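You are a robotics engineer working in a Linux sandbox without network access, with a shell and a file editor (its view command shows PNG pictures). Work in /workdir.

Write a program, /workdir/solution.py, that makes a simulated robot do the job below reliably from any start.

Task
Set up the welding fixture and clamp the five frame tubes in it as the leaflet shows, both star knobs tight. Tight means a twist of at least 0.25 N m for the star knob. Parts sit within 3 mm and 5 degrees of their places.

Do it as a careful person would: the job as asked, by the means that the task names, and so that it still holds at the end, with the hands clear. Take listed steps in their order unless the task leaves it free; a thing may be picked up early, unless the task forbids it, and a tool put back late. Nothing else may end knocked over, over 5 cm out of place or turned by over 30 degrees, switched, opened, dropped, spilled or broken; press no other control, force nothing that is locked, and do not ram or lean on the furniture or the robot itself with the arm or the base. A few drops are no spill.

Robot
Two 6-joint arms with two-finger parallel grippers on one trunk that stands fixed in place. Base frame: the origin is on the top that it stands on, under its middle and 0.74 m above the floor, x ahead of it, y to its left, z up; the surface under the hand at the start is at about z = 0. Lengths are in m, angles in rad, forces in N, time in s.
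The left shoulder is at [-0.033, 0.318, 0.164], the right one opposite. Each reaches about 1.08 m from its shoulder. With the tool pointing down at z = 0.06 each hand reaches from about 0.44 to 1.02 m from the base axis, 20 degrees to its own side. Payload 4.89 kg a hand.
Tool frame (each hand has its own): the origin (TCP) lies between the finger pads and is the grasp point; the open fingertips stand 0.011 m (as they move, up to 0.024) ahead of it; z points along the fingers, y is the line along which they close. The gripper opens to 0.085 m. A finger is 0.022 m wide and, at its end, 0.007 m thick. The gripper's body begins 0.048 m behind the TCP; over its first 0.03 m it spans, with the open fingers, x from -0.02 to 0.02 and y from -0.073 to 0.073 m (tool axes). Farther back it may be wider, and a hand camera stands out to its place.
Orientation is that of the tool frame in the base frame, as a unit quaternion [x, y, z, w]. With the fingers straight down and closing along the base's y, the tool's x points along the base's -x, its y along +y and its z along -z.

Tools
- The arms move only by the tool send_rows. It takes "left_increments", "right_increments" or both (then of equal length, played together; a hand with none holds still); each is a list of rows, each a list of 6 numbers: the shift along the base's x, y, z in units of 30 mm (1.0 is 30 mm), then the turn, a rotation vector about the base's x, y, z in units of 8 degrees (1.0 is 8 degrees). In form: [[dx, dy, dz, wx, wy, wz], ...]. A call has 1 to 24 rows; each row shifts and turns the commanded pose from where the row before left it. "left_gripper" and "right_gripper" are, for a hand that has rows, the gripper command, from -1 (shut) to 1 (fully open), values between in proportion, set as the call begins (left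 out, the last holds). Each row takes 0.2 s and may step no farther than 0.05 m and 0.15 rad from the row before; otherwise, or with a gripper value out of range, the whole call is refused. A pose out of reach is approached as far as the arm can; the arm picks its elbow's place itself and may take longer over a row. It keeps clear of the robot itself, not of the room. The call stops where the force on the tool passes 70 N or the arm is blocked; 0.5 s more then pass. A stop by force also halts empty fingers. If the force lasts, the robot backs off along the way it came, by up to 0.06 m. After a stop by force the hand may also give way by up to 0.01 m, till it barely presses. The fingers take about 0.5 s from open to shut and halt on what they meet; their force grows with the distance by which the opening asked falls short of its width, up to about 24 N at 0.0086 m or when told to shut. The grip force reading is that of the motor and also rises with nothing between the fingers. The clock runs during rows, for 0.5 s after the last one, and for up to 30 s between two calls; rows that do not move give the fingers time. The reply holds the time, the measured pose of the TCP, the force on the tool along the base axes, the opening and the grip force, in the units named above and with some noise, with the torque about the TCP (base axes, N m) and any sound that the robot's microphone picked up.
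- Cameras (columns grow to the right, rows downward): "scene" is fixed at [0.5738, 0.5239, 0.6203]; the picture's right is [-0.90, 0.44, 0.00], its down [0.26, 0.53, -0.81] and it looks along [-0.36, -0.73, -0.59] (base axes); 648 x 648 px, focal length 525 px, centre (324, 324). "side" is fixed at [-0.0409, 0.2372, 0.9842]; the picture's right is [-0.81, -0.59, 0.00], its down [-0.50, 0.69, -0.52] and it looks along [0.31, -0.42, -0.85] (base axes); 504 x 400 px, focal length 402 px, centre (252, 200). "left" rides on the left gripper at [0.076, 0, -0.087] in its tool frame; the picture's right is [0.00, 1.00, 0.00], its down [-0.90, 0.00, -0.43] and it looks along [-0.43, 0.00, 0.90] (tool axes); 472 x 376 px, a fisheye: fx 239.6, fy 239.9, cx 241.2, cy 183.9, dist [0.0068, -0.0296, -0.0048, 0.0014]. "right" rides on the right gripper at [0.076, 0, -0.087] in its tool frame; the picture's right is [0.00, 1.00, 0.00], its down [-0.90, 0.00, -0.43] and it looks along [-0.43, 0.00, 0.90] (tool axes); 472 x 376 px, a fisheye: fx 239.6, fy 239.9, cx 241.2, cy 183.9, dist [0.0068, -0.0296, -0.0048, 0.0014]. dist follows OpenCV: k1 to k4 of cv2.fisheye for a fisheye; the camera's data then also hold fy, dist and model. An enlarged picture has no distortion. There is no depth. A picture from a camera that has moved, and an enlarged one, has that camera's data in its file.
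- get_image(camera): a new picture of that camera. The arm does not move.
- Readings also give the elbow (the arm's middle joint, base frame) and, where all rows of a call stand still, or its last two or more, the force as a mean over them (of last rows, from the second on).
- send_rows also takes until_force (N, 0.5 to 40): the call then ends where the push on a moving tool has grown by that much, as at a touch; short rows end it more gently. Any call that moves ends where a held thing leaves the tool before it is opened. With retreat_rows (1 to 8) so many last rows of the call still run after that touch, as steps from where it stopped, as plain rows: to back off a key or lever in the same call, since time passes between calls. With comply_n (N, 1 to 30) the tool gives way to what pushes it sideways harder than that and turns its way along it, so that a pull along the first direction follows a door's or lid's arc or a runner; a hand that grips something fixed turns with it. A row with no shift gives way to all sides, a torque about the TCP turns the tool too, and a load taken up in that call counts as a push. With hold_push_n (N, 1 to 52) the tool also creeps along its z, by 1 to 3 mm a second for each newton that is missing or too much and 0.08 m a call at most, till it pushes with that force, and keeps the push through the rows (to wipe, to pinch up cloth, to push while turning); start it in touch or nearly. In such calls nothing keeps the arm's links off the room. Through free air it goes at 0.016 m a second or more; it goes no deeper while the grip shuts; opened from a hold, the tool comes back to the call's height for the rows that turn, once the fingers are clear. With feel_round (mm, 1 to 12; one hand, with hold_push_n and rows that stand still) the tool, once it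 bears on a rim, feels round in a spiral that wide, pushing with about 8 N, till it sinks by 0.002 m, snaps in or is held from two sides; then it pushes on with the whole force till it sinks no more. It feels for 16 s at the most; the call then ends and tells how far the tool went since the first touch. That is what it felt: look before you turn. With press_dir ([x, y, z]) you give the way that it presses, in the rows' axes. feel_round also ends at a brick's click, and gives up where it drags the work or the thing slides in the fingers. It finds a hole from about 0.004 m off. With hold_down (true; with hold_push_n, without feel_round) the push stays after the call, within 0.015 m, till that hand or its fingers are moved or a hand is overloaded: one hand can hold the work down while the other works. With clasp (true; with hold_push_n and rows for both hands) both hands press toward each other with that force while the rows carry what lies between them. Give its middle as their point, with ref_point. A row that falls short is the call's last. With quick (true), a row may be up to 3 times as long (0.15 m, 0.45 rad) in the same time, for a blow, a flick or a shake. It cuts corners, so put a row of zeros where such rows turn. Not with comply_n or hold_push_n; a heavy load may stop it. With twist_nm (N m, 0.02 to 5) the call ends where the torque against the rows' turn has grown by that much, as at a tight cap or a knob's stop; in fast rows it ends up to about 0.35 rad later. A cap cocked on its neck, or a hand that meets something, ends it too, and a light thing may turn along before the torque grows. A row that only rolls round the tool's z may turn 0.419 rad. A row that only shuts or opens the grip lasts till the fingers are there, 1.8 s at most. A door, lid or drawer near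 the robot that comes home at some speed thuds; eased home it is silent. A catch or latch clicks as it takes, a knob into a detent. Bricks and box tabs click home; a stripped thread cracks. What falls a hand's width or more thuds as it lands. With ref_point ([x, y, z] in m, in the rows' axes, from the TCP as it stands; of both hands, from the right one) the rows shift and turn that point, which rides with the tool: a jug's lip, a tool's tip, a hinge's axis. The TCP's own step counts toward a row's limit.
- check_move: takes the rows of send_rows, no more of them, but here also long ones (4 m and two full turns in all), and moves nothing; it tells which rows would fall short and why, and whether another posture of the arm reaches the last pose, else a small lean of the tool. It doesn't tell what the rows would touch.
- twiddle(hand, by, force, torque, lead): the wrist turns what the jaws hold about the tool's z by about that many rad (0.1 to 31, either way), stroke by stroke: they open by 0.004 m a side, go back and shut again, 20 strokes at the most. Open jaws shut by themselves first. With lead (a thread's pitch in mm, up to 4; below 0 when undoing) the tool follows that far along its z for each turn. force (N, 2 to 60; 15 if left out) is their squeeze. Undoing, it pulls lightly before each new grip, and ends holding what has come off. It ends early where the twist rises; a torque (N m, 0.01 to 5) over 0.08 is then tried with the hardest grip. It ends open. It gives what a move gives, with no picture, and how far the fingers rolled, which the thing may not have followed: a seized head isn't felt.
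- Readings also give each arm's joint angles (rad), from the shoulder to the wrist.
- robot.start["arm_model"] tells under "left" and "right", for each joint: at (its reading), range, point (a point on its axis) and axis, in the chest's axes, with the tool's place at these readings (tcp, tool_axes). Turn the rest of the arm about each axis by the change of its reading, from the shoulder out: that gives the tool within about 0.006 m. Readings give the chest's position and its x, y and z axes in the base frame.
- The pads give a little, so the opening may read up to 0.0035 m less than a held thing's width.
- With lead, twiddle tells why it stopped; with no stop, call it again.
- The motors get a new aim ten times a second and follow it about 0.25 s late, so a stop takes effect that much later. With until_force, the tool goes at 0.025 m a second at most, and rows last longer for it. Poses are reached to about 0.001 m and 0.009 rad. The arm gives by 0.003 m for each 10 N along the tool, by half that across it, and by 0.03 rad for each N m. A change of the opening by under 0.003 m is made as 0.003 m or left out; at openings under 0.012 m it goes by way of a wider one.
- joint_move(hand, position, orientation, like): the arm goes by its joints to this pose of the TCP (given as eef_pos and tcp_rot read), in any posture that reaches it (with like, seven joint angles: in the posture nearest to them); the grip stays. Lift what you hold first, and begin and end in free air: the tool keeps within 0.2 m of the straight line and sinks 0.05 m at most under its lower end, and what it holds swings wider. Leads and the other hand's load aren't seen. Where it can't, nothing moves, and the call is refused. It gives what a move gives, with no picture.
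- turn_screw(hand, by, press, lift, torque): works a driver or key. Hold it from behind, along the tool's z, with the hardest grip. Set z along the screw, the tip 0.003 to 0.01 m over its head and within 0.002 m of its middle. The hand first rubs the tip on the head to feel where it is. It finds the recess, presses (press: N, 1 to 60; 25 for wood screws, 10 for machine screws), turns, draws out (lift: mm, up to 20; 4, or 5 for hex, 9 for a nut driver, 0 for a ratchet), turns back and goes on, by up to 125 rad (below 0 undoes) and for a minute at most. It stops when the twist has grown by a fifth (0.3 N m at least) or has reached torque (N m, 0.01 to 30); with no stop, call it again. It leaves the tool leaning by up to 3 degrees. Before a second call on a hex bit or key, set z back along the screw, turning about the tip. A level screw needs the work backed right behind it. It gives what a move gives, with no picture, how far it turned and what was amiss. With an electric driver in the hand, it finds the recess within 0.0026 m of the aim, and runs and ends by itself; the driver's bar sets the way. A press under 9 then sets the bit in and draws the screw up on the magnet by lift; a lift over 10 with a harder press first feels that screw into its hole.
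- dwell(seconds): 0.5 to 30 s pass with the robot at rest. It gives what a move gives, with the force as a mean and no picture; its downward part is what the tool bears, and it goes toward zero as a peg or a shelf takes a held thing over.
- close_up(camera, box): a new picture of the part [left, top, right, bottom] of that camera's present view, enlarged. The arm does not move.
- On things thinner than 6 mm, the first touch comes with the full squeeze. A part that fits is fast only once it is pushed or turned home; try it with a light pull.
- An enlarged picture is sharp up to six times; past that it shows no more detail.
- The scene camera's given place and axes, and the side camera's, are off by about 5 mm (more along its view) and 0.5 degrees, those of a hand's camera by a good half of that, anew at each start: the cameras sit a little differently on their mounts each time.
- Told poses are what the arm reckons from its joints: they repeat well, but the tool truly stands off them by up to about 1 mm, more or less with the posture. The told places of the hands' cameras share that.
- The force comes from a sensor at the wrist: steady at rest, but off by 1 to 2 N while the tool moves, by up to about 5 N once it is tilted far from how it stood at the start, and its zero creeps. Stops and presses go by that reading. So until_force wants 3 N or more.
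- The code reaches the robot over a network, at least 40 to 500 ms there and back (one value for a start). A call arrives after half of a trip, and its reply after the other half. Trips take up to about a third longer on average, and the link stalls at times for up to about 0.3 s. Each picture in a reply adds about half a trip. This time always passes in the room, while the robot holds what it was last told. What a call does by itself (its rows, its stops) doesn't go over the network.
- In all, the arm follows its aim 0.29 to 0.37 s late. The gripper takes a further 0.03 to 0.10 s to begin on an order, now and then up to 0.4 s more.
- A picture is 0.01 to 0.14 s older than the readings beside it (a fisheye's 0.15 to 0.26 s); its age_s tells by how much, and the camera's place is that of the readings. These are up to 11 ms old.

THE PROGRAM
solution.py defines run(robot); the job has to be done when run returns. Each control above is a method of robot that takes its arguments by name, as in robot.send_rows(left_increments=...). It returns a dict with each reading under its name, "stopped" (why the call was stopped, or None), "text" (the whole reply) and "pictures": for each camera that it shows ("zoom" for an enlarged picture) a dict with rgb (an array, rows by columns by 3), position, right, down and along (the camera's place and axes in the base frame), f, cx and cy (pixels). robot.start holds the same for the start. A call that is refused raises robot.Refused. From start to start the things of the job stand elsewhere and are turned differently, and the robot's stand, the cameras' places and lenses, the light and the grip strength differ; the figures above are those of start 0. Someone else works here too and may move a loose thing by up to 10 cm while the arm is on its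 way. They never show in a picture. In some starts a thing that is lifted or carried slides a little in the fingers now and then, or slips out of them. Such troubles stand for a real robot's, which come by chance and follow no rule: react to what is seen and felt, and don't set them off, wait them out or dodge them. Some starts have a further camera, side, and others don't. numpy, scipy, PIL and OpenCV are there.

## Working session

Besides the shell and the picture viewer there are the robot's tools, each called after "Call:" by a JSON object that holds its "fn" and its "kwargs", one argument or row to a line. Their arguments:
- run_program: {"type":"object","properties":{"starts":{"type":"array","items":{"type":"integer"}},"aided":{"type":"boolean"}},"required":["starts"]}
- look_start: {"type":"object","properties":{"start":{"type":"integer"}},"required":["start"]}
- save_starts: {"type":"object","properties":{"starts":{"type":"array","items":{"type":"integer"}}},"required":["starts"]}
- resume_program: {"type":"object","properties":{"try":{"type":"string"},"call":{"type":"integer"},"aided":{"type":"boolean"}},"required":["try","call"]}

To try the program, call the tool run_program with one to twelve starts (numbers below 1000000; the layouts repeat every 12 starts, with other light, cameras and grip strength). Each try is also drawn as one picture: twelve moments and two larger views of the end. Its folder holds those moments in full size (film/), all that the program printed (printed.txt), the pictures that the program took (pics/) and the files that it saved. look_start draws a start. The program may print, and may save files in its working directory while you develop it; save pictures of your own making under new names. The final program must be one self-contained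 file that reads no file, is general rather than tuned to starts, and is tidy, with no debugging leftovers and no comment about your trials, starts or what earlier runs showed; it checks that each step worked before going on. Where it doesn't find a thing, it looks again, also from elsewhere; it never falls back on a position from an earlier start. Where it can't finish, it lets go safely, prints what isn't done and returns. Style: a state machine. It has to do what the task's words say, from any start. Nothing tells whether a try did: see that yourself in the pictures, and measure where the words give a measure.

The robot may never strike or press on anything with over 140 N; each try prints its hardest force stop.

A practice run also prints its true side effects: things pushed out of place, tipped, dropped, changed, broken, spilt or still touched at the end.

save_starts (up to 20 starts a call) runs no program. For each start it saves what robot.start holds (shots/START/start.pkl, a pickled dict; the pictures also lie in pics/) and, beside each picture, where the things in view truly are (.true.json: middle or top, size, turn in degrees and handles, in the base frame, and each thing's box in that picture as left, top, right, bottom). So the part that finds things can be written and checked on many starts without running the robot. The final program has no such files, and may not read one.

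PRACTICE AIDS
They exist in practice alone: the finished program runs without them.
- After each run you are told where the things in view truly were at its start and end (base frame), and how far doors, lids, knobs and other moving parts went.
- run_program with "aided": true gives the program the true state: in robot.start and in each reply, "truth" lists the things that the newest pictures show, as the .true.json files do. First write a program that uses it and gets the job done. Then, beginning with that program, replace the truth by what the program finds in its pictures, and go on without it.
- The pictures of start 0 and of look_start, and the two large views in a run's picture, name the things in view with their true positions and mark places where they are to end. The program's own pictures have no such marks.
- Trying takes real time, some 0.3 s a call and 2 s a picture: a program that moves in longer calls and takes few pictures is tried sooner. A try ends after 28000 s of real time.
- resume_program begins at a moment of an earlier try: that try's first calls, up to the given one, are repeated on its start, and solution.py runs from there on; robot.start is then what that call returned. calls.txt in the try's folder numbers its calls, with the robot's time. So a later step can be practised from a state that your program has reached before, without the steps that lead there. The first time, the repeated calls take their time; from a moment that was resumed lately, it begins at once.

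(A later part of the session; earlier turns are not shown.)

```bash
cd /workdir && cat src/70_plans.py src/80_seating.py; cat dev/trace.py
```

```text
# ------------------------------------------------------------------ planning a transfer

MOST_TILT = np.radians(62)
SPARES = ((0.008, 0.9), (0.014, 0.3), (0.022, 0.0))         # fingers wider than the part, and the cost
LIFTS = np.array([0, 0.01, 0.022, 0.036, 0.05, 0.065, 0.08, 0.1, 0.12])


@dataclass
class Berth:
    """A tool pose to which the hand can come straight down."""

    pose: np.ndarray
    opening: float
    lift: float
    cost: float

    @property
    def hover(self):
        return shifted(self.pose, Z * self.lift)


@dataclass
class Goal:
    """Poses, in the plate's frame, any of which will do for a part. Without a place it is set aside."""

    poses: np.ndarray
    cost: float = 0.0
    place: Place = None


@dataclass
class Plan:
    hand: Hand
    part: Part
    grip: np.ndarray            # the tool in the part's frame
    width: float
    pick: Berth
    target: np.ndarray          # the part in the plate's frame
    drop: Berth
    goal: Goal
    cost: float

    @property
    def place(self):
        return self.goal.place


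@cache
def all_grips(kind):
    """Every way to hold a kind of part: tool poses in its frame, widths and costs."""
    own, grips = Solids(kind.body + kind.pegs), []
    for point, axis, width, cost in kind.grips:
        balls = hand_balls(width + 0.008)
        downward = X if axis[2] == 1 else unit(axis[2] * axis - Z)
        for k, side, (rank, (ahead, aside)) in itertools.product(range(24), (1, -1), enumerate(kind.depths)):
            y, z = side * axis, apply(turn(axis * k * np.pi / 12), downward)
            pose = frame(point, np.c_[np.cross(y, z), y, z]) @ frame((aside, 0, ahead - fingertip(width)))
            if np.min(own.distance(apply(pose, balls[:, :3])) - balls[:, 3]) > 0.002:
                grips.append((pose, width, cost + 0.6 * rank))
    return tuple(map(np.array, zip(*grips)))


def berth(arm, solids, pose, width, load):
    """The best opening and height from which to come down to a tool pose, or None."""
    q, allowed = arm.solve([shifted(pose, Z * lift) for lift in LIFTS])
    q, options = q[:np.argmin(np.r_[allowed, False])], []
    for spare, cost in SPARES if len(q) > 3 else ():
        balls = hand_balls(width, width + spare)
        free = Space(arm, solids, np.vstack([balls, load])).slack(q[3:]) > -0.004
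        top = 3 + np.argmax(free)
        tool, links = arm.clearance(q[:top], balls, solids)
        if not free.any() or tool.min() < 0.0008 or links.min() < 0.008:
            break
        heights = apply(pose, balls[:, :3])[:, 2] - balls[:, 3]
        cramp = np.max(0.6 * np.minimum(heights - heights.min(), 0.012) - tool, initial=0)
        cost += 200 * cramp + 40 * max(0.025 - links.min(), 0)
        options.append(Berth(pose, width + spare, LIFTS[top], cost))
    return min(options, key=lambda option: option.cost, default=None)


def strain(arm, poses, most_tilt, tilt_cost):
    """Joint angles for tool poses and how awkward they are; infinite where the arm cannot."""
    tilt = np.arccos(np.clip(-poses[:, 2, 2], -1, 1))
    q, cost = np.zeros((len(poses), 6)), np.full(len(poses), np.inf)
    sound = np.flatnonzero((tilt < most_tilt) & (np.abs(poses[:, 2, 1]) < 0.45))
    if len(sound):
        q[sound], allowed = arm.solve(poses[sound])
        sound = sound[allowed]
        margin = np.minimum(q[sound] - arm.limits[:, 0], arm.limits[:, 1] - q[sound])
        cost[sound] = tilt_cost * tilt[sound] + 5 * np.maximum(0.3 - margin, 0).sum(1)
    return q, cost


class Planner:
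    """Chooses the hand, the grip and the target for a part."""

    def __init__(self, work):
        self.work = work

    def to_places(self, places):
        return [Goal(place.pose @ np.array(place.kind.alike), place=place) for place in places]

    def aside(self, part, hand, taker):
        """Goals on free spots of the bench that suit a hand, and the one that takes the part from there."""
        kind, plate = part.kind, self.work.plate
        spots = np.array(list(itertools.product(np.arange(-0.32, 0.28, 0.03), np.arange(-0.52, 0.53, 0.03), [0.012 - PLATE_TOP])))
        reaches = [length(apply(plate, spots)[:, :2] - h.arm.shoulder[:2]) for h in (hand, taker)]
        solids = Solids(self.work.things(but=part))
        room = solids.distance(apply(plate, spots))
        costs = 15 * np.maximum(np.abs(np.array(reaches) - 0.55) - 0.2, 0).sum(0) + 30 * (0.1 - room)
        costs += length(apply(plate, spots) - self.work.whereabouts(part)) + 0.5 * length(spots)
        rests = kind.rests + ([kind.grounded(inverse(plate) @ hand.load)] if part is hand.held else [])
        alike, goals, used = np.array(kind.alike[::1 + len(kind.alike) // 9]), [], []
        for k in sorted(np.flatnonzero(room > 0.035), key=costs.__getitem__):
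            if len(used) < 6 and all(length(spots[k] - spot) > 0.07 for spot in used):
                before = len(goals)
                for (rank, rest), yaw in itertools.product(enumerate(rests), np.arange(8) * np.pi / 4):
                    pose = kind.resting(rest, yaw, *spots[k, :2], -PLATE_TOP)
                    skin = apply(plate @ pose, kind.skin)
                    gap = solids.distance(skin).min()
                    if gap > 0.022 and over(BENCH, plate, skin).all():
                        goals.append(Goal(pose @ alike, costs[k] + 8 * rank + 20 * max(0.05 - gap, 0)))
                used += [spots[k]] * (len(goals) > before)
        return goals

    def plan(self, hand, part, goals, limit=np.inf):
        """The cheapest way for a hand to bring a part to one of the goals, or None."""
        kind, arm = part.kind, hand.arm
        if part is hand.held:
            grips, widths, costs = inverse(part.pose)[None], np.array([hand.width]), np.zeros(1)
            q = hand.joints[None]
        else:
            grips, widths, costs = all_grips(kind)
            q, extra = strain(arm, part.pose @ grips, MOST_TILT, 2)
            costs = costs + extra + self.work.spite(hand, part.pose @ grips) + 0.1 * np.abs(q - hand.joints) @ Arm.LEVERS
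            grips, widths, costs, q = (a[costs < limit] for a in (grips, widths, costs, q))
        rows = []
        for goal in goals if len(grips) else ():
            screwed = goal.place is not None and kind is KNOB
            drops = (self.work.plate @ goal.poses[:, None] @ grips).reshape(-1, 4, 4)
            ends, extra = strain(arm, drops, 0.12 if screwed else MOST_TILT, 8 if kind in TUBES else 5)
            extra += screwed * 0.5 * (np.pi + ends[:, 5] * arm.mirror[1]) + self.work.spite(hand, drops)
            n, g = np.divmod(np.arange(len(drops)), len(grips))
            total = goal.cost + costs[g] + extra + 0.1 * np.abs(ends - q[g]) @ Arm.LEVERS
            rows += [(total[k], g[k], goal.poses[n[k]], drops[k], goal) for k in np.flatnonzero(total < limit)]
        solids, berths, best = self.work.obstacles(hand, but=part), {}, None

        def berth_at(pose, g):
            key = tuple(np.round(pose[:3].ravel(), 3))
            if key not in berths:
                berths[key] = berth(arm, solids, pose, widths[g], kind.balls(inverse(grips[g])))
            return berths[key]

        for cost, g, target, pose, goal in sorted(rows, key=lambda row: row[0]):
            if cost >= limit or len(berths) > 500:
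                break
            pick = Berth(hand.pose, 0, 0, 0) if part is hand.held else berth_at(part.pose @ grips[g], g)
            drop = pick and berth_at(pose, g)
            if drop and cost + pick.cost + drop.cost < limit:
                limit = cost + pick.cost + drop.cost
                best = Plan(hand, part, grips[g], widths[g], pick, target, drop, goal, limit)
        return best

    def direct(self, parts, places, hands):
        """The cheapest plan that brings one of the parts to one of the places, or None."""
        best, goals = None, self.to_places(places)
        for hand, part in itertools.product(hands, parts):
            best = self.plan(hand, part, goals, best.cost if best else DEAREST) or best
        return best

    def relay(self, part, places, hands):
        """A plan that sets a part aside; if possible so that it can go to one of the places from there."""
        spot = apply(self.work.plate, places[0].pose[:3, 3] if places else np.zeros(3))
        taker = min(self.work.hands, key=lambda h: abs(length(spot[:2] - h.arm.shoulder[:2]) - 0.55))
        fallback = None
        for hand in sorted(hands, key=lambda h: h is not taker):
            goals = self.aside(part, hand, taker)
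            for _ in range(10):
                plan = self.plan(hand, part, goals)
                if plan is None:
                    break
                with self.work.without(part):
                    if not places or self.direct([Part(part.kind, self.work.plate @ plan.target)], places, self.work.hands):
                        return plan
                fallback = fallback or plan
                goals = [goal for goal in goals if goal is not plan.goal]
        return fallback

    def wrench(self, place):
        """A hand, and the berth in which its fingers stand round a knob on its stud."""
        options = []
        for hand, yaw in itertools.product(self.work.hands, np.arange(8) * np.pi / 4):
            pose = hand.plate @ tool_down(place.pose[:3, 3] + Z * (0.011 + fingertip(0.044)), yaw)
            found = berth(hand.arm, self.work.obstacles(hand), pose, 0.06, np.zeros((0, 4)))
            if found:
                q, cost = strain(hand.arm, pose[None], MOST_TILT, 0)
                options.append((found.cost + cost[0] + abs(q[0, 5]) + 0.3 * np.abs(q[0] - hand.joints) @ Arm.LEVERS, hand, found))
        if not options:
            raise Trouble("no hand can get at the knob")
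        return min(options, key=lambda option: option[0])[1:]

    def best(self, parts, places, hands):
        """A plan for one of the parts: straight to one of the places, or else by way of the bench."""
        relays = (self.relay(part, places, hands) for part in parts)
        return self.direct(parts, places, hands) or next(filter(None, relays), None)


# ------------------------------------------------------------------ seating a part by touch

SEATED = 0.0035                 # a part that stops this close above its place is in
TUBE_SEATED = 0.016              # a tube may have slid down in the fingers by this much
TIGHTEN_TO = 0.45               # N m, safely over the 0.25 that counts as tight


def height_over(hand, target):
    """How far the middle of the held part is above that of its target."""
    middle = hand.held.kind.middle
    return apply(hand.load, middle)[2] - apply(target, middle)[2]


def come_down(hand, pose):
    """Line the held part up over a pose and lower it there, where nothing should be in its way."""
    over_it = shifted(pose, Z * max(height_over(hand, pose), 0))
    if hand.lower(over_it, 10) or hand.lower(pose, 8):
        raise Trouble(f"the {hand.held.kind.name} met something {1000 * height_over(hand, pose):.0f} mm too early")


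def check_depth(hand, target):
    if height_over(hand, target) > (TUBE_SEATED if hand.held.kind in TUBES else SEATED):
        raise Trouble(f"the {hand.held.kind.name} stopped {1000 * height_over(hand, target):.0f} mm above its place")


def set_down(hand, target):
    """Stand the held part on the bench."""
    come_down(hand, shifted(target, Z * 0.02))
    hand.lower(shifted(target, -Z * 0.008), 3.5, step=0.0015)


def push_home(hand, target):
    """Bring pegs into their holes, or a bore down its stud."""
    come_down(hand, shifted(target, Z * (hand.held.kind.entry + 0.013)))
    hand.lower(shifted(target, -Z * 0.003), 8, step=0.002)
    if height_over(hand, target) > SEATED:
        hand.follow([hand.aim] * 4, hold_push_n=14, feel_round=4, press_dir=[0, 0, -1])
        hand.check_hold()
    check_depth(hand, target)


def lay_tube(hand, target, outward, way):
    """Lay a tube between its stops, which leave it hardly any play.

    One end goes down first and feels for its stop, then the other end follows,
    and last the tube is pushed outward against the corner blocks.
    """
    half = hand.held.kind.body[0].half[2]
    along = way * target[:3, 2]
    inside = shifted(target, -0.003 * outward)
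    raised = shifted(inside, Z * 0.013)
    pivot = raised[:3, 3] + along * half - Z * 0.003
    tilted = turn_about(pivot, np.cross(Z, along) * 0.01 / half) @ raised
    come_down(hand, shifted(tilted, -along * (0.003 + 0.03 * half)))
    for force in (4, 8):
        if not hand.lower(shifted(tilted, along * 0.02), force, step=0.001):
            raise Trouble("the tube's end did not find its stop")
        found = along * ((hand.load[:3, 3] - tilted[:3, 3]) @ along)
        if found @ along > -0.0015:
            break
    hand.lower(shifted(raised, found), 10, step=0.002)
    if hand.lower(shifted(inside, found + Z * 0.002), 10, step=0.002):
        check_depth(hand, target)
        found = found + Z * height_over(hand, target)
        hand.lower(shifted(inside, found + Z * 0.002), 20)
    if outward.any():
        if not hand.lower(shifted(target, found + Z * 0.002 + 0.005 * outward), 6, step=0.001):
            raise Trouble("the tube's side did not find the corner blocks")
    hand.lower(shifted(hand.aim @ hand.held.pose, -Z * 0.005), 8, step=0.001)
    check_depth(hand, target)


def start_thread(hand, target, feel):
    """Set a knob on its stud and turn it on until a light pull shows that it has caught."""
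    on_top = shifted(target, Z * KNOB.entry)
    come_down(hand, shifted(on_top, Z * 0.008))
    if not hand.lower(shifted(on_top, -Z * 0.006), 4, step=0.001):
        raise Trouble("the knob did not find its stud")
    if feel:
        hand.follow([hand.aim] * 4, hold_push_n=6, feel_round=4, press_dir=[0, 0, -1])
        found = hand.load
        hand.line(shifted(hand.aim, Z * 0.008))
        hand.take_bearings()
        hand.lower(shifted(found, Z * 0.006), 8)
        hand.lower(shifted(found, -Z * 0.004), 4, step=0.001)
    poses = np.array([turn_about(target[:3, 3], -Z * 0.14 * k) @ hand.aim for k in range(1, 41)])
    q, allowed = hand.arm.solve(poses)
    allowed &= np.r_[True, np.abs(np.diff(q[:, 5])) < 1]
    poses = poses[:np.argmin(np.r_[allowed, False])]
    for half in (poses[:20], poses[20:]):
        if len(half):
            hand.follow(shifted(half, Z * (hand.aim[2, 3] - half[0, 2, 3])), hold_push_n=7, press_dir=[0, 0, -1])
    hand.check_hold()
    hand.line(shifted(hand.aim, Z * 0.0015))
    if not hand.lower(shifted(hand.aim @ hand.held.pose, Z * 0.005), 5, step=0.001):
        raise Trouble("the knob's thread did not catch")


def screw_down(hand):
    """Twiddle the knob between the open fingers down its stud, until a fresh grip cannot turn it on."""
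    working = hand.aim
    for _ in range(6):
        reply = hand.note(hand.robot.twiddle(hand=hand.name, by=20, force=20, torque=TIGHTEN_TO,
                                             lead=1000 * THREAD_PITCH))
        hand.aim = hand.pose
        if "torque" in str(reply["stopped"]) and abs(reply["fingers rolled"]) < 0.5:
            return
        hand.grip(0.07)
        hand.line(working)
    raise Trouble("the knob does not get tight")


def check_knob(hand, target):
    """Feel, from the fingers' place round a knob, that it has gone all the way down."""
    top = target[2, 3] + KNOB.corners[:, 2].max()
    hand.line(shifted(hand.aim, Z * 0.04), until_force=15)
    hand.grip(0.02)
    reach = fingertip(hand.width)
    touched = hand.line(shifted(hand.aim, Z * (top - 0.006 + reach - hand.aim[2, 3])), step=0.002, until_force=4)
    if not touched or hand.pose[2, 3] - reach > top + 0.003:
        raise Trouble("the knob does not sit on its washer")


# ---- development only: tracing and checkpoints
import pickle,time,os
np.set_printoptions(precision=4,suppress=True,linewidth=200)
_log=open('trace.txt','w'); _J=None; _calls=[0]; _truth=[]; _fits=[]; RESUME=None
def L(*a): print(*a,file=_log,flush=True)
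class _Robot:
    def __init__(s,r): s.r=r; s.start=r.start; s.Refused=r.Refused
    def __getattr__(s,n):
        def f(**k):
            rep=getattr(s.r,n)(**k); _calls[0]+=1
            if 'truth' in rep and rep['truth']: _truth[:]=rep['truth']
            opts={a:(round(float(b),2) if 'gripper' in a else b) for a,b in k.items() if 'increments' not in a and a not in('box',)}
            if n in('twiddle',) or rep.get('stopped') or 'hold_push_n' in k or 'until_force' in k or 'twist_nm' in k or any('gripper' in a for a in k):
                h='left' if any(a.startswith('left') for a in k) or k.get('hand')=='left' else 'right'
                extra=[l for l in rep['text'].split('\n') if not l.startswith(('left_','right_','chest','clock','truth')) and 'joints allow' not in l]
                L('     ',_calls[0],n,opts,np.array(rep[h+'_eef_pos']),'F',np.round(rep[h+'_force'],1),'T',np.round(rep[h+'_torque'],2),'w',rep[h+'_width'],' '.join(extra).replace('the force on the tool changed by as much as was asked; the commanded pose now lies on the row\'s line, as far along as the tool got','TOUCH')[:500])
            return rep
        return f
def _dump(v): return dict(rgb=v.rgb,told=v.told,f=v.focal,c=v.centre,tool=v.tool,balls=v.balls,arms=[(p.pose,p.half,p.radius) for p in v.arms.prisms],name=v.camera.name,error=v.camera.error,grey=v.camera.grey)
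_nv=[0]; _snap=Workplace.snap
def _snap2(s,hand,points):
    v=_snap(s,hand,points); v.n=_nv[0]; _nv[0]+=1; os.makedirs('views',exist_ok=True)
    d=_dump(v); d.update(state=_state[0],truth=list(_truth),down=_J.down,parts=[(p.kind.name,p.pose,p.place is not None) for p in s.parts],plate=s.plate,hplate=hand.plate,held=hand.held and (hand.held.kind.name,hand.held.pose),target=_J.plan and (_J.plan.part.kind.name,_J.plan.target,_J.plan.part.pose),lost=_J.lost and (_J.lost[0].name,_J.lost[1]))
    pickle.dump(d,open(f'views/{v.n}.pkl','wb')); return v
Workplace.snap=_snap2
def _terr(kind,pose):
    c=apply(pose,(kind.corners.min(0)+kind.corners.max(0))/2)
    T=sorted([t for t in _truth if t['name']==kind.name and length(c-t['centre'])<0.04],key=lambda t:length(c-t['centre']))
    return '' if not T else f"truth_err {np.round((c-T[0]['centre'])*1000,1)} tilt {T[0]['tilt']}"
_fh=slide
def slide(kind,pose,view,downs):
    p=_fh(kind,pose,view,downs); q=pose if p is None else p; s,r=difference(pose,q); A=view.tool[:3,:3]
    s=(apply(q,kind.middle)-apply(pose,kind.middle))@A
    L(f'   held v{view.n}',_terr(kind,pose),*(() if p is None else (f'SLID {np.round(s*1000,1)} turn {np.degrees(r@A)[1]:.0f} ->',_terr(kind,q)))); _fits.append((view.n,kind.name,q)); return p
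_sc=score
def score(kind,pose,views,solids):
    v=_sc(kind,pose,views,solids)
    if _state[0] in('inspect','approach','verify','tighten','audit') and len(views)==1:
        L(f'   {_state[0]} v{views[0].n} {kind.name} score {v:.2f}/{_J.plan.part.score if _J.plan else 0:.2f} at {np.round(apply(pose,kind.middle),3)}',_terr(kind,pose)); _fits.append((views[0].n,kind.name,pose))
    return v
_ts=Job.take_stock
def _ts2(j,views,chart,sure):
    before=list(j.work.parts); t=time.process_time(); r=_ts(j,views,chart,sure)
    L(f'   stock v{views[0].n}-{views[-1].n} {time.process_time()-t:.0f}s gone',[p.kind.name for p in before if p not in j.work.parts])
    for p in j.work.parts:
        if p not in before:
            _fits.extend((v.n,p.kind.name,p.pose) for v in views)
            if len(before): L(f'   found {p.kind.name} {p.score:.2f} {np.round(p.middle,3)} up {np.round(p.pose[2,:3],2)}',_terr(p.kind,p.pose),'ADOPTED' if p.place else '')
    return r
Job.take_stock=_ts2
_gl=Hand.glide
def _gl2(h,q,target=None):
    q0=h.joints
    try: _gl(h,q,target)
    except Trouble as e:
        L('   glide',h.name,q0,'->',q,'got',h.joints,' '.join(l for l in h.readings['text'].split('\n') if not l.startswith(('left_','right_','chest','clock','truth')))[:600]); raise
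Hand.glide=_gl2
_state=['']; _step=Job.step
def _save(j):
    w=j.work
    return dict(calls=_calls[0],plate=w.plate,hands=[(h.aim,h.opening,h.plate,h.camera.error,h.camera.grey,h.camera.mount,h.camera.focal,h.camera.centre,h.camera.size) for h in w.hands],
      parts=[(p.kind.name,p.pose,p.place and j.places.index(p.place),p.score) for p in w.parts],done=[p.done for p in j.places],start={k:v for k,v in j.robot.start.items()})
_checks={}
def _step2(j,state):
    _state[0]=state.__name__; t=time.time()
    if state.__name__=='choose':
        c=_save(j); _checks[_calls[0]]=c
        if len(_checks)>1: c.pop('start')
        pickle.dump(_checks,open('checks.pkl','wb'))
    L(state.__name__,'call',_calls[0],'clock',j.work.readings['clock'])
    nxt=_step(j,state)
    if state.__name__ in('choose','inspect','put_aside') and j.plan:
        p=j.plan; L(f"   plan {p.hand.name} {p.part.kind.name} {np.round(p.part.middle,3)} -> {p.place.label if p.place else np.round(p.target[:3,3],2)} cost {p.cost:.1f} tilt {np.degrees(angle(p.pick.pose[:3,2],-Z)):.0f}/{np.degrees(angle(p.drop.pose[:3,2],-Z)):.0f}")
    if state.__name__=='survey': L('   known',[(p.kind.name[-4:],round(p.score,2)) for p in j.work.parts if p.place is None])
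    if nxt and nxt.__name__=='recover': L('   TROUBLE')
    pickle.dump(_fits,open('fits.pkl','wb'))
    return nxt
Job.step=_step2
_print=print
def print(*a,**k):
    _print(*a,**k)
    if 'file' not in k: _print('   >>',*a,file=_log,flush=True)
def run(robot):
    global _J
    r=_Robot(robot); t0=time.time()
    if RESUME:
        C=pickle.load(open(f'/workdir/runs/{RESUME[0]}/checks.pkl','rb')); c=C[RESUME[1]]; now=robot.start
        r.start={**C[min(C)]['start'],**{k:v for k,v in now.items() if k not in('pictures','arm_model')}}; _calls[0]=RESUME[1]
    j=_J=Job(r); w=j.work
    if not RESUME: j.run()
    else:
        w.plate=c['plate']; w.choose_parking(); j.surveys=1
        for h,d in zip(w.hands,c['hands']): h.aim,h.opening,h.plate,h.camera.error,h.camera.grey,h.camera.mount,h.camera.focal,h.camera.centre,h.camera.size=d
        for n,pose,pl,*sc in c['parts']:
            p=Part({k.name:k for k in KINDS}[n],pose,sc[0] if sc else 0.6); w.parts.append(p)
            if pl is not None: p.place=j.places[pl]; p.place.part=p
        for p,d in zip(j.places,c['done']): p.done=d
        state=j.choose
        while state: state=j.step(state)
    import resource; print(f'real {time.time()-t0:.0f}s cpu {time.process_time():.0f}s troubles {j.troubles} mem {resource.getrusage(0).ru_maxrss//1024}')
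```

```bash
cd /workdir && cat src/40_sight.py src/60_workplace.py
```

```text
# ------------------------------------------------------------------ pictures

PIXEL_MIDDLE = 0.25
GAMMA = 2.2


def told_pose(picture):
    axes = np.array([picture["right"], picture["down"], picture["along"]]).T
    return frame(picture["position"], Rotation.from_matrix(axes).as_matrix())


def above(values, level, softness):
    return special.expit((values - level) / softness).astype(np.float32)


class Camera:
    """A hand's fisheye camera, and what is learnt about it on the way."""

    def __init__(self, name, picture, tool):
        self.name = name
        self.mount = inverse(tool) @ told_pose(picture)
        self.focal, self.centre = picture["f"], np.array([picture["cx"], picture["cy"]])
        self.size = np.array(picture["rgb"].shape[1::-1])
        self.error = np.eye(4)          # the true camera in the frame of the told one
        self.grey = None                # the plate's colour as this camera shows it

    def pixels(self, tool, points):
        local = apply(inverse(tool @ self.mount), points)
        return self.centre + self.focal * unit(local[:, :2]) * angle(local, Z)[:, None]

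    def box(self, tool, points):
        """The square part of the fisheye picture that holds the points."""
        pixels = np.clip(self.pixels(tool, points), 0, self.size)
        low, high = pixels.min(0), pixels.max(0)
        side = np.clip(max(high - low), 80, 280)
        corner = np.clip((low + high - side) / 2, 0, self.size - side)
        return [int(v) for v in (*corner, *corner + side)]


class View:
    """An enlarged, undistorted picture, with the robot as it stood in it."""

    def __init__(self, picture, camera, tool, balls, arms):
        self.rgb, self.camera, self.tool = picture["rgb"], camera, tool
        self.told = told_pose(picture)
        self.focal, self.centre = picture["f"], np.array([picture["cx"], picture["cy"]])
        self.size = np.array(self.rgb.shape[1::-1])
        self.balls = np.c_[apply(tool, balls[:, :3]), balls[:, 3]]
        self.arms = Solids(arms)

    @property
    def pose(self):
        return self.told @ self.camera.error

    @cached_property
    def light(self):
        """The picture in linear light, where a blurred edge stays in its place."""
        return cv2.GaussianBlur((self.rgb.astype(np.float32) / 255) ** GAMMA, (0, 0), 0.7)

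    @property
    def logs(self):
        return np.log(cv2.GaussianBlur(self.rgb.astype(np.float32), (0, 0), 0.8) + 4)

    @cached_property
    def colours(self):
        """For each colour of a part, how much each pixel looks like it."""
        red, green, blue = (self.logs - self.camera.grey).transpose(2, 0, 1)
        a, b = (red - green) / 0.23, (green - blue) / 0.34      # the bench's wood is (1, 1)
        warmth = (a + b) / 2
        reddish, bluish = above(a - np.maximum(b, 0), 2, 0.3), above(-warmth, 0.9, 0.2)
        neutral = above(-np.abs(warmth), -0.5, 0.12)
        dark = above(-green - 0.7 * np.maximum(warmth, 0), -0.1, 0.15) * (1 - reddish) * (1 - bluish)
        layers = {"red": reddish, "blue": bluish,
                  "brass": above(b - a / 2, 1, 0.12),
                  "steel": neutral * (above(green, -0.5, 0.15) + above(green, 0.25, 0.12)) / 2,
                  "black": dark * (1 + above(-green, 0.3, 0.12)) / 2}
        return {colour: layer.astype(np.float16) for colour, layer in layers.items()}

    @cached_property
    def ridges(self):
        """For eight directions, how clearly (0 to 1) an edge runs across it at or next to each pixel."""
        right, down = np.gradient(np.log(cv2.GaussianBlur(self.rgb.astype(np.float32), (0, 0), 1.2) + 12), axis=(1, 0))
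        changes = (length(right * float(np.cos(t)) + down * float(np.sin(t))) for t in np.arange(8) * np.pi / 8)
        return np.array([cv2.dilate(c / (c + 0.04), np.ones((3, 3))) for c in changes], np.float16)

    def sharpness(self, points, normals):
        """How clearly an edge runs across each normal at the points."""
        pixels = np.clip(np.rint(self.project(points) - PIXEL_MIDDLE), 0, self.size - 1).astype(int)
        ways = np.rint(np.arctan2(normals[:, 1], normals[:, 0]) * 8 / np.pi).astype(int) % 8
        return self.ridges[ways, pixels[..., 1], pixels[..., 0]].astype(float)

    def shows(self, solids, colour, pixels):
        """At which pixels the first of the solids in the line of sight has that colour."""
        rays = unit(np.c_[(pixels - self.centre) / self.focal, np.ones(len(pixels))]) @ self.pose[:3, :3].T
        ranges = solids.of_colour(colour).first_hit(self.pose[:3, 3], rays)
        shown = np.isfinite(ranges)
        if shown.any():
            shown[shown] = ranges[shown] < solids.first_hit(self.pose[:3, 3], rays[shown]) + 1e-6
        return shown

    def project(self, points, pose=None):
        local = apply(inverse(self.pose if pose is None else pose), points)
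        return self.centre + self.focal * local[..., :2] / np.maximum(local[..., 2:], 1e-3)

    def scale(self, points):
        """Pixels per metre at the points."""
        return self.focal / np.maximum(apply(inverse(self.pose), points)[..., 2], 1e-3)

    def sees(self, points, solids, border=3):
        """Which points lie in the picture and are not hidden."""
        pixels, eye = self.project(points), self.pose[:3, 3]
        seen = np.all((pixels > border) & (pixels < self.size - 1 - border), axis=1)
        rays = points[seen] - eye
        free = np.min([solids.first_hit(eye, unit(rays)), self.arms.first_hit(eye, unit(rays)),
                       first_ball_hit(eye, unit(rays), self.balls)], axis=0)
        seen[seen] = free > length(rays) - 0.003
        return seen

    def sample(self, layer, pixels):
        """A layer of the picture at a two-dimensional array of pixels."""
        maps = (pixels - PIXEL_MIDDLE).astype(np.float32)
        return cv2.remap(np.asarray(layer, np.float32), maps, None, cv2.INTER_LINEAR, borderMode=cv2.BORDER_REPLICATE)

    def edges(self, points, normals, reach, inside):
        """Find an outline near where it is expected.

        It is sought along each point's outward normal in the picture, as a sharp change of
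        colour at which the layer `inside` falls off. Returns its pixels and their weights.
        """
        pixels = self.project(points)
        spans = np.maximum(reach * self.scale(points), 2.5)
        steps = np.linspace(-1.5, 1.5, 49)
        lines = pixels[:, None] + (spans[:, None] * steps)[..., None] * normals[:, None]
        beside = normals[:, None, ::-1] * (1.5, -1.5)
        colour = sum(self.sample(self.light, lines + k * beside) for k in (-1, 0, 1)) / 3
        change = length(ndimage.gaussian_filter1d(colour, 1.0, axis=1, order=1))
        fall = -ndimage.gaussian_filter1d(self.sample(inside, lines), 4.0, axis=1, order=1) * 10
        merit = np.sqrt(change) * (0.1 + np.clip(fall, 0, 1)) * np.exp(-steps ** 2 / 2) * (np.abs(steps) <= 1)
        peaks = (change >= np.roll(change, 1, 1)) & (change >= np.roll(change, -1, 1))
        best = np.argmax(merit * peaks, axis=1).clip(1, len(steps) - 2)
        rows = np.arange(len(points))
        before, peak, after = (change[rows, best + k] for k in (-1, 0, 1))
        fraction = np.clip((after - before) / np.maximum(4 * peak - 2 * before - 2 * after, 1e-9), -0.5, 0.5)
        offsets = spans * np.interp(best + fraction, np.arange(len(steps)), steps)
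        contrast = peak / (spans * (steps[1] - steps[0])) / (colour[rows, best].mean(1) + 0.005)
        weights = np.clip(contrast / 0.08, 0, 1) * np.clip(0.3 + fall[rows, best], 0, 1) * peaks[rows, best]
        return pixels + offsets[:, None] * normals, weights


class Chart:
    """A grid over part of the bench, on which pictures are laid flat."""

    PITCH = 0.002

    def __init__(self, low, high, plate=None):
        xs, ys = (np.arange(a, b, self.PITCH) for a, b in zip(low, high))
        self.xy = np.stack(np.meshgrid(xs, ys, indexing="ij"), axis=-1)
        self.shape = self.xy.shape[:2]
        self.ground = np.zeros(self.shape) if plate is None else ground(plate, self.xy)

    def points(self, height):
        return np.dstack([self.xy, self.ground + height])

    def lay(self, view, layer, height):
        return view.sample(layer, view.project(self.points(height)))

    def _where(self, test, height):
        """The cells whose points pass a test, worked out on a coarser grid."""
        coarse = self.points(height)[::3, ::3]
        passed = ndimage.binary_erosion(test(coarse.reshape(-1, 3)).reshape(coarse.shape[:2]), border_value=1)
        return passed.repeat(3, 0).repeat(3, 1)[:self.shape[0], :self.shape[1]]

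    def seen(self, view, solids, height):
        return self._where(lambda points: view.sees(points, solids), height)

    def clear_of(self, view, solids, colour, height):
        """The cells that have nothing of a colour behind them."""
        return self._where(lambda points: ~view.shows(solids, colour, view.project(points)), height)

    def grain(self, view, height):
        """How clearly edges run through the cells, by the cosine and sine of twice their normal's angle."""
        a, b = np.gradient(self.lay(view, view.logs, height), axis=(0, 1))
        return np.sum([a * a - b * b, 2 * a * b], axis=-1) / np.sum(a * a + b * b + 0.03 ** 2, axis=-1)

    def relief(self, solids):
        """How high the solids reach over each cell."""
        points = self.points(0).reshape(-1, 3)
        eye = points.mean(0) + 200 * Z
        rays = unit(points - eye)
        return np.maximum(eye[2] + solids.first_hit(eye, rays) * rays[:, 2], 0).reshape(self.shape)

    def covers(self, point):
        return np.all((point[:2] > self.xy[0, 0] + 0.04) & (point[:2] < self.xy[-1, -1] - 0.04))

    def cells(self, points):
        cells = np.rint((points[..., :2] - self.xy[0, 0]) / self.PITCH).astype(int)
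        return tuple(np.moveaxis(np.clip(cells, 0, np.subtract(self.shape, 1)), -1, 0))

    @classmethod
    def stencil(cls, radius):
        """Offsets of the cells round a middle cell."""
        span = np.arange(-int(radius / cls.PITCH), int(radius / cls.PITCH) + 1) * cls.PITCH
        return np.stack(np.meshgrid(span, span, indexing="ij"), axis=-1)


def correlate(layer, stencil):
    return cv2.filter2D(layer, -1, stencil.astype(np.float32), borderType=cv2.BORDER_CONSTANT)


# ------------------------------------------------------------------ finding the plate


def find_plate(view):
    """The pose that fits the plate's grid of holes best, and the share of holes seen there."""
    below = view.pose[:2, 3]
    chart = Chart(below - 0.5, below + 0.5)
    light = chart.lay(view, view.logs[..., 2], PLATE_TOP)
    spots = ndimage.grey_closing(cv2.GaussianBlur(light, (0, 0), 1.5), 13) - cv2.GaussianBlur(light, (0, 0), 1.5)
    spots = cv2.GaussianBlur(np.clip(spots / 0.4, 0, 1), (0, 0), 1) * chart.seen(view, Solids([]), PLATE_TOP)
    offsets = Chart.stencil(0.24)
    best = (0, None)
    for yaw in np.radians(np.arange(-30, 31, 1.5)):
        stencil = np.zeros(offsets.shape[:2])
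        for marks, sign in ((HOLES, 1), (BETWEEN_HOLES, -1)):
            cells = np.rint((apply(turn(Z * yaw), marks)[:, :2] - offsets[0, 0]) / Chart.PITCH).astype(int)
            stencil[cells[:, 0], cells[:, 1]] = sign / len(marks)
        score = correlate(spots, stencil)
        if score.max() > best[0]:
            best = score.max(), turn(Z * yaw, (*chart.xy.reshape(-1, 2)[score.argmax()], PLATE_TOP))
    return best[1], best[0]


def rims(view, pose, middles, radius, count=16):
    """Points on level circles in a frame, and their outward normals in the picture."""
    t = np.arange(count) * 2 * np.pi / count
    spokes = np.c_[np.cos(t), np.sin(t), 0 * t]
    points = (np.reshape(middles, (-1, 1, 3)) + radius * spokes).reshape(-1, 3)
    ahead = points + 1e-4 * np.tile(np.cross(Z, spokes), (len(points) // count, 1))
    tangents = unit(view.project(apply(pose, ahead)) - view.project(apply(pose, points)))
    return points, tangents[:, ::-1] * (-1, 1)


def nudged(pose, x):
    return pose @ turn(x[3:6], x[:3])


def calibrate(camera, views, plate, solids):
    """Fit the camera's mount and the plate's pose to the rims of the holes.

    Sets the camera's error and grey. Returns the plate's pose and the typical misfit.
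    """
    for reach in (0.007, 0.005, 0.003, 0.0015, 0.001):
        found = []
        for view in views:
            points, normals = rims(view, plate, HOLES, HOLE_RADIUS)
            seen = view.sees(apply(plate, points), solids, border=12)
            if seen.any():
                points, normals = points[seen], normals[seen]
                pixels, weights = view.edges(apply(plate, points), normals, reach, -view.logs[..., 2])
                found.append((view, points, normals, pixels, weights / view.scale(apply(plate, points))))

        def misfit(x):
            rows = [weights * np.sum(normals * (view.project(apply(nudged(plate, x[6:]), points),
                                                             nudged(view.pose, x)) - pixels), axis=1)
                    for view, points, normals, pixels, weights in found]
            mount, lie = difference(np.eye(4), nudged(camera.error, x)), nudged(plate, x[6:])
            return 1000 * np.concatenate([*rows, mount[0] * 0.1, mount[1] * 0.02, lie[2, :2] * 0.05,
                                          [(lie[2, 3] - PLATE_TOP) * 0.1]])

        fit = optimize.least_squares(misfit, np.zeros(12), loss="soft_l1", f_scale=250 * reach, x_scale=0.001)
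        camera.error, plate = nudged(camera.error, fit.x), nudged(plate, fit.x[6:])
    bare = apply(plate, BETWEEN_HOLES)
    camera.grey = np.median(np.vstack(
        [view.sample(view.logs, view.project(bare)[None])[0, view.sees(bare, solids)] for view in views]), axis=0)
    return plate, np.median(np.abs(fit.fun)) / 1000


# ------------------------------------------------------------------ the workplace

DOWN = -Z


def leaning(azimuth, lean):
    """A line of sight that leans off the vertical."""
    return np.array([np.sin(lean) * np.cos(azimuth), np.sin(lean) * np.sin(azimuth), -np.cos(lean)])


def widened(points, margin):
    return np.vstack([points + margin * way for way in (X, Y, -X, -Y)])


class Workplace:
    """The two hands and what is known of the bench; moves and looks that avoid collisions."""

    def __init__(self, robot):
        self.robot, self.readings = robot, dict(robot.start)
        self.hands = [Hand(robot, name, self.readings) for name in HANDS]
        self.rng = np.random.default_rng(1)
        self.plate = None
        self.parts = []                 # all that are known, but for a held one
        self.spurned = []               # (hand, tool pose) at which something went wrong
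        self.choose_parking()

    def choose_parking(self):
        """Each arm waits swung as far round its own side as the room allows."""
        postures = np.array([(swung, -0.1, 1.55, 1.45, np.pi / 2, 0) for swung in np.linspace(0, -2.5, 26)])
        for hand in self.hands:
            slack = Space(hand.arm, Solids(self.furniture()), hand_balls(FULL_OPENING)).slack(postures)
            hand.parking = postures[max(np.argmin(np.r_[slack > 0, False]) - 1, 0)]

    def other(self, hand):
        return self.hands[hand is self.hands[0]]

    def furniture(self):
        if self.plate is None:
            return mast() + UNSEEN_BENCH
        return mast() + fixture(self.plate) + surroundings(self.plate)

    def things(self, but=None):
        return self.furniture() + [p for part in self.parts if part is not but for p in part.prisms()]

    @contextmanager
    def without(self, part):
        """The bench as it will be once a part has been taken away."""
        parts, self.parts = self.parts, [other for other in self.parts if other is not part]
        try:
            yield
        finally:
            self.parts = parts

    def whereabouts(self, part):
        """The middle of a part in the base frame, whether it is held or not."""
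        holder = [hand.pose for hand in self.hands if hand.held is part]
        return apply(holder[0], part.middle) if holder else part.middle

    def obstacles(self, hand, but=None):
        """What a hand has to keep clear of, with the other arm parked."""
        other = self.other(hand)
        return Solids(self.things(but) + other.arm.prisms(other.parking))

    def space(self, hand):
        other = self.other(hand)
        return Space(hand.arm, Solids(self.things() + other.arm.prisms(other.joints)), hand.carried())

    def spite(self, hand, poses):
        """What it costs to try again near poses that failed."""
        cost = np.zeros(len(poses))
        for who, pose in self.spurned:
            if who is hand:
                near = length(poses[:, :3, 3] - pose[:3, 3]) < 0.13
                cost += near * (0.3 + 2 * (length((poses - pose)[:, :3, :3].reshape(-1, 9)) < 0.3))
        return cost

    def travel(self, hand, pose):
        """Bring a hand to a pose through free air."""
        q, allowed = hand.arm.solve(pose)
        try:
            if not allowed[0]:
                raise Trouble(f"a pose is out of the {hand.name} arm's reach")
            *way, last = self.space(hand).path(hand.joints, q[0], self.rng)
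            for posture in way:
                hand.glide(posture)
            hand.glide(last, pose)
        except Trouble:
            if not hand.held or hand.holds():
                self.spurned.append((hand, pose))
            raise

    def rise(self, hand):
        """Lift a hand straight up until it is well clear of everything."""
        poses = np.array([shifted(hand.aim, Z * lift) for lift in np.arange(0, 0.13, 0.01)])
        q, allowed = hand.arm.solve(poses)
        count = np.argmin(np.r_[allowed, False])
        if count:
            best = np.argmax(np.minimum(self.space(hand).slack(q[:count]), 0.04) - 0.001 * np.arange(count))
            if best:
                hand.line(poses[best], step=0.005, until_force=25)

    def park(self, hand):
        if np.abs(hand.joints - hand.parking).max() > 0.1:
            self.travel(hand, hand.arm.forward(hand.parking)[0][0])

    def call_on(self, hand):
        """Make room for a hand."""
        self.park(self.other(hand))

    def snap(self, hand, points):
        """A picture of the points from where the hand is."""
        hand.follow([hand.aim])
        reply = self.robot.close_up(camera=hand.name, box=hand.camera.box(hand.pose, points))
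        other = self.other(hand)
        arms = hand.arm.prisms(hand.joints, 0.008)[:-2] + other.arm.prisms(other.joints, 0.008)
        return View(reply["pictures"]["zoom"], hand.camera, hand.pose, finger_balls(hand.width), arms)

    def viewpoint(self, hand, points, distance, sight=DOWN, yaw=None):
        """The cost and tool pose of the best look at the points, as near to the wish as can be."""
        sights = [sight, DOWN] + [leaning(a, lean) for lean in (0.3, 0.6, 0.9) for a in np.arange(8) * np.pi / 4]
        middle, poses, costs = points.mean(0), [], []
        for way, farther, k in itertools.product(sights, (1, 1.35), range(8)):
            heading = k * np.pi / 4 + (yaw or 0)
            pose = turn(swing(DOWN, way)) @ tool_down((0, 0, 0), heading) @ turn(Y * 0.15)
            eye = middle - way * distance * farther
            poses.append(shifted(pose, eye - apply(pose, hand.camera.mount[:3, 3])))
            costs.append(3 * angle(way, sight) + 2 * (farther - 1) + (yaw is not None) * min(k, 8 - k))
        q, allowed = hand.arm.solve(poses)
        solids = self.obstacles(hand)
        allowed[allowed] = Space(hand.arm, solids, hand_balls(FULL_OPENING)).slack(q[allowed]) > 0
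        costs = np.array(costs) + 0.4 * np.abs(q - hand.joints) @ Arm.LEVERS + self.spite(hand, np.array(poses))
        best = np.inf, None
        for k in sorted(np.flatnonzero(allowed), key=costs.__getitem__):
            if costs[k] >= best[0]:
                break
            eye = apply(poses[k], hand.camera.mount[:3, 3])
            blockers = Solids(solids.prisms + hand.arm.prisms(q[k], 0.008)[:-2])
            hidden = blockers.first_hit(eye, unit(points - eye)) < length(points - eye) - 0.003
            if costs[k] + 6 * hidden.mean() < best[0]:
                best = costs[k] + 6 * hidden.mean(), poses[k]
        return best

    def look(self, points, distance, hand=None, margin=0.0, **wish):
        """Move a hand, or the better placed one, to look at the points. None if it cannot."""
        options = [(*self.viewpoint(h, points, distance, **wish), h) for h in ([hand] if hand else self.hands)]
        _, pose, hand = min(options, key=lambda option: option[0])
        if pose is None:
            return None
        self.call_on(hand)
        if hand.opening < FULL_OPENING:
            hand.grip(FULL_OPENING)
        self.travel(hand, pose)
        return self.snap(hand, widened(points, margin))
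```

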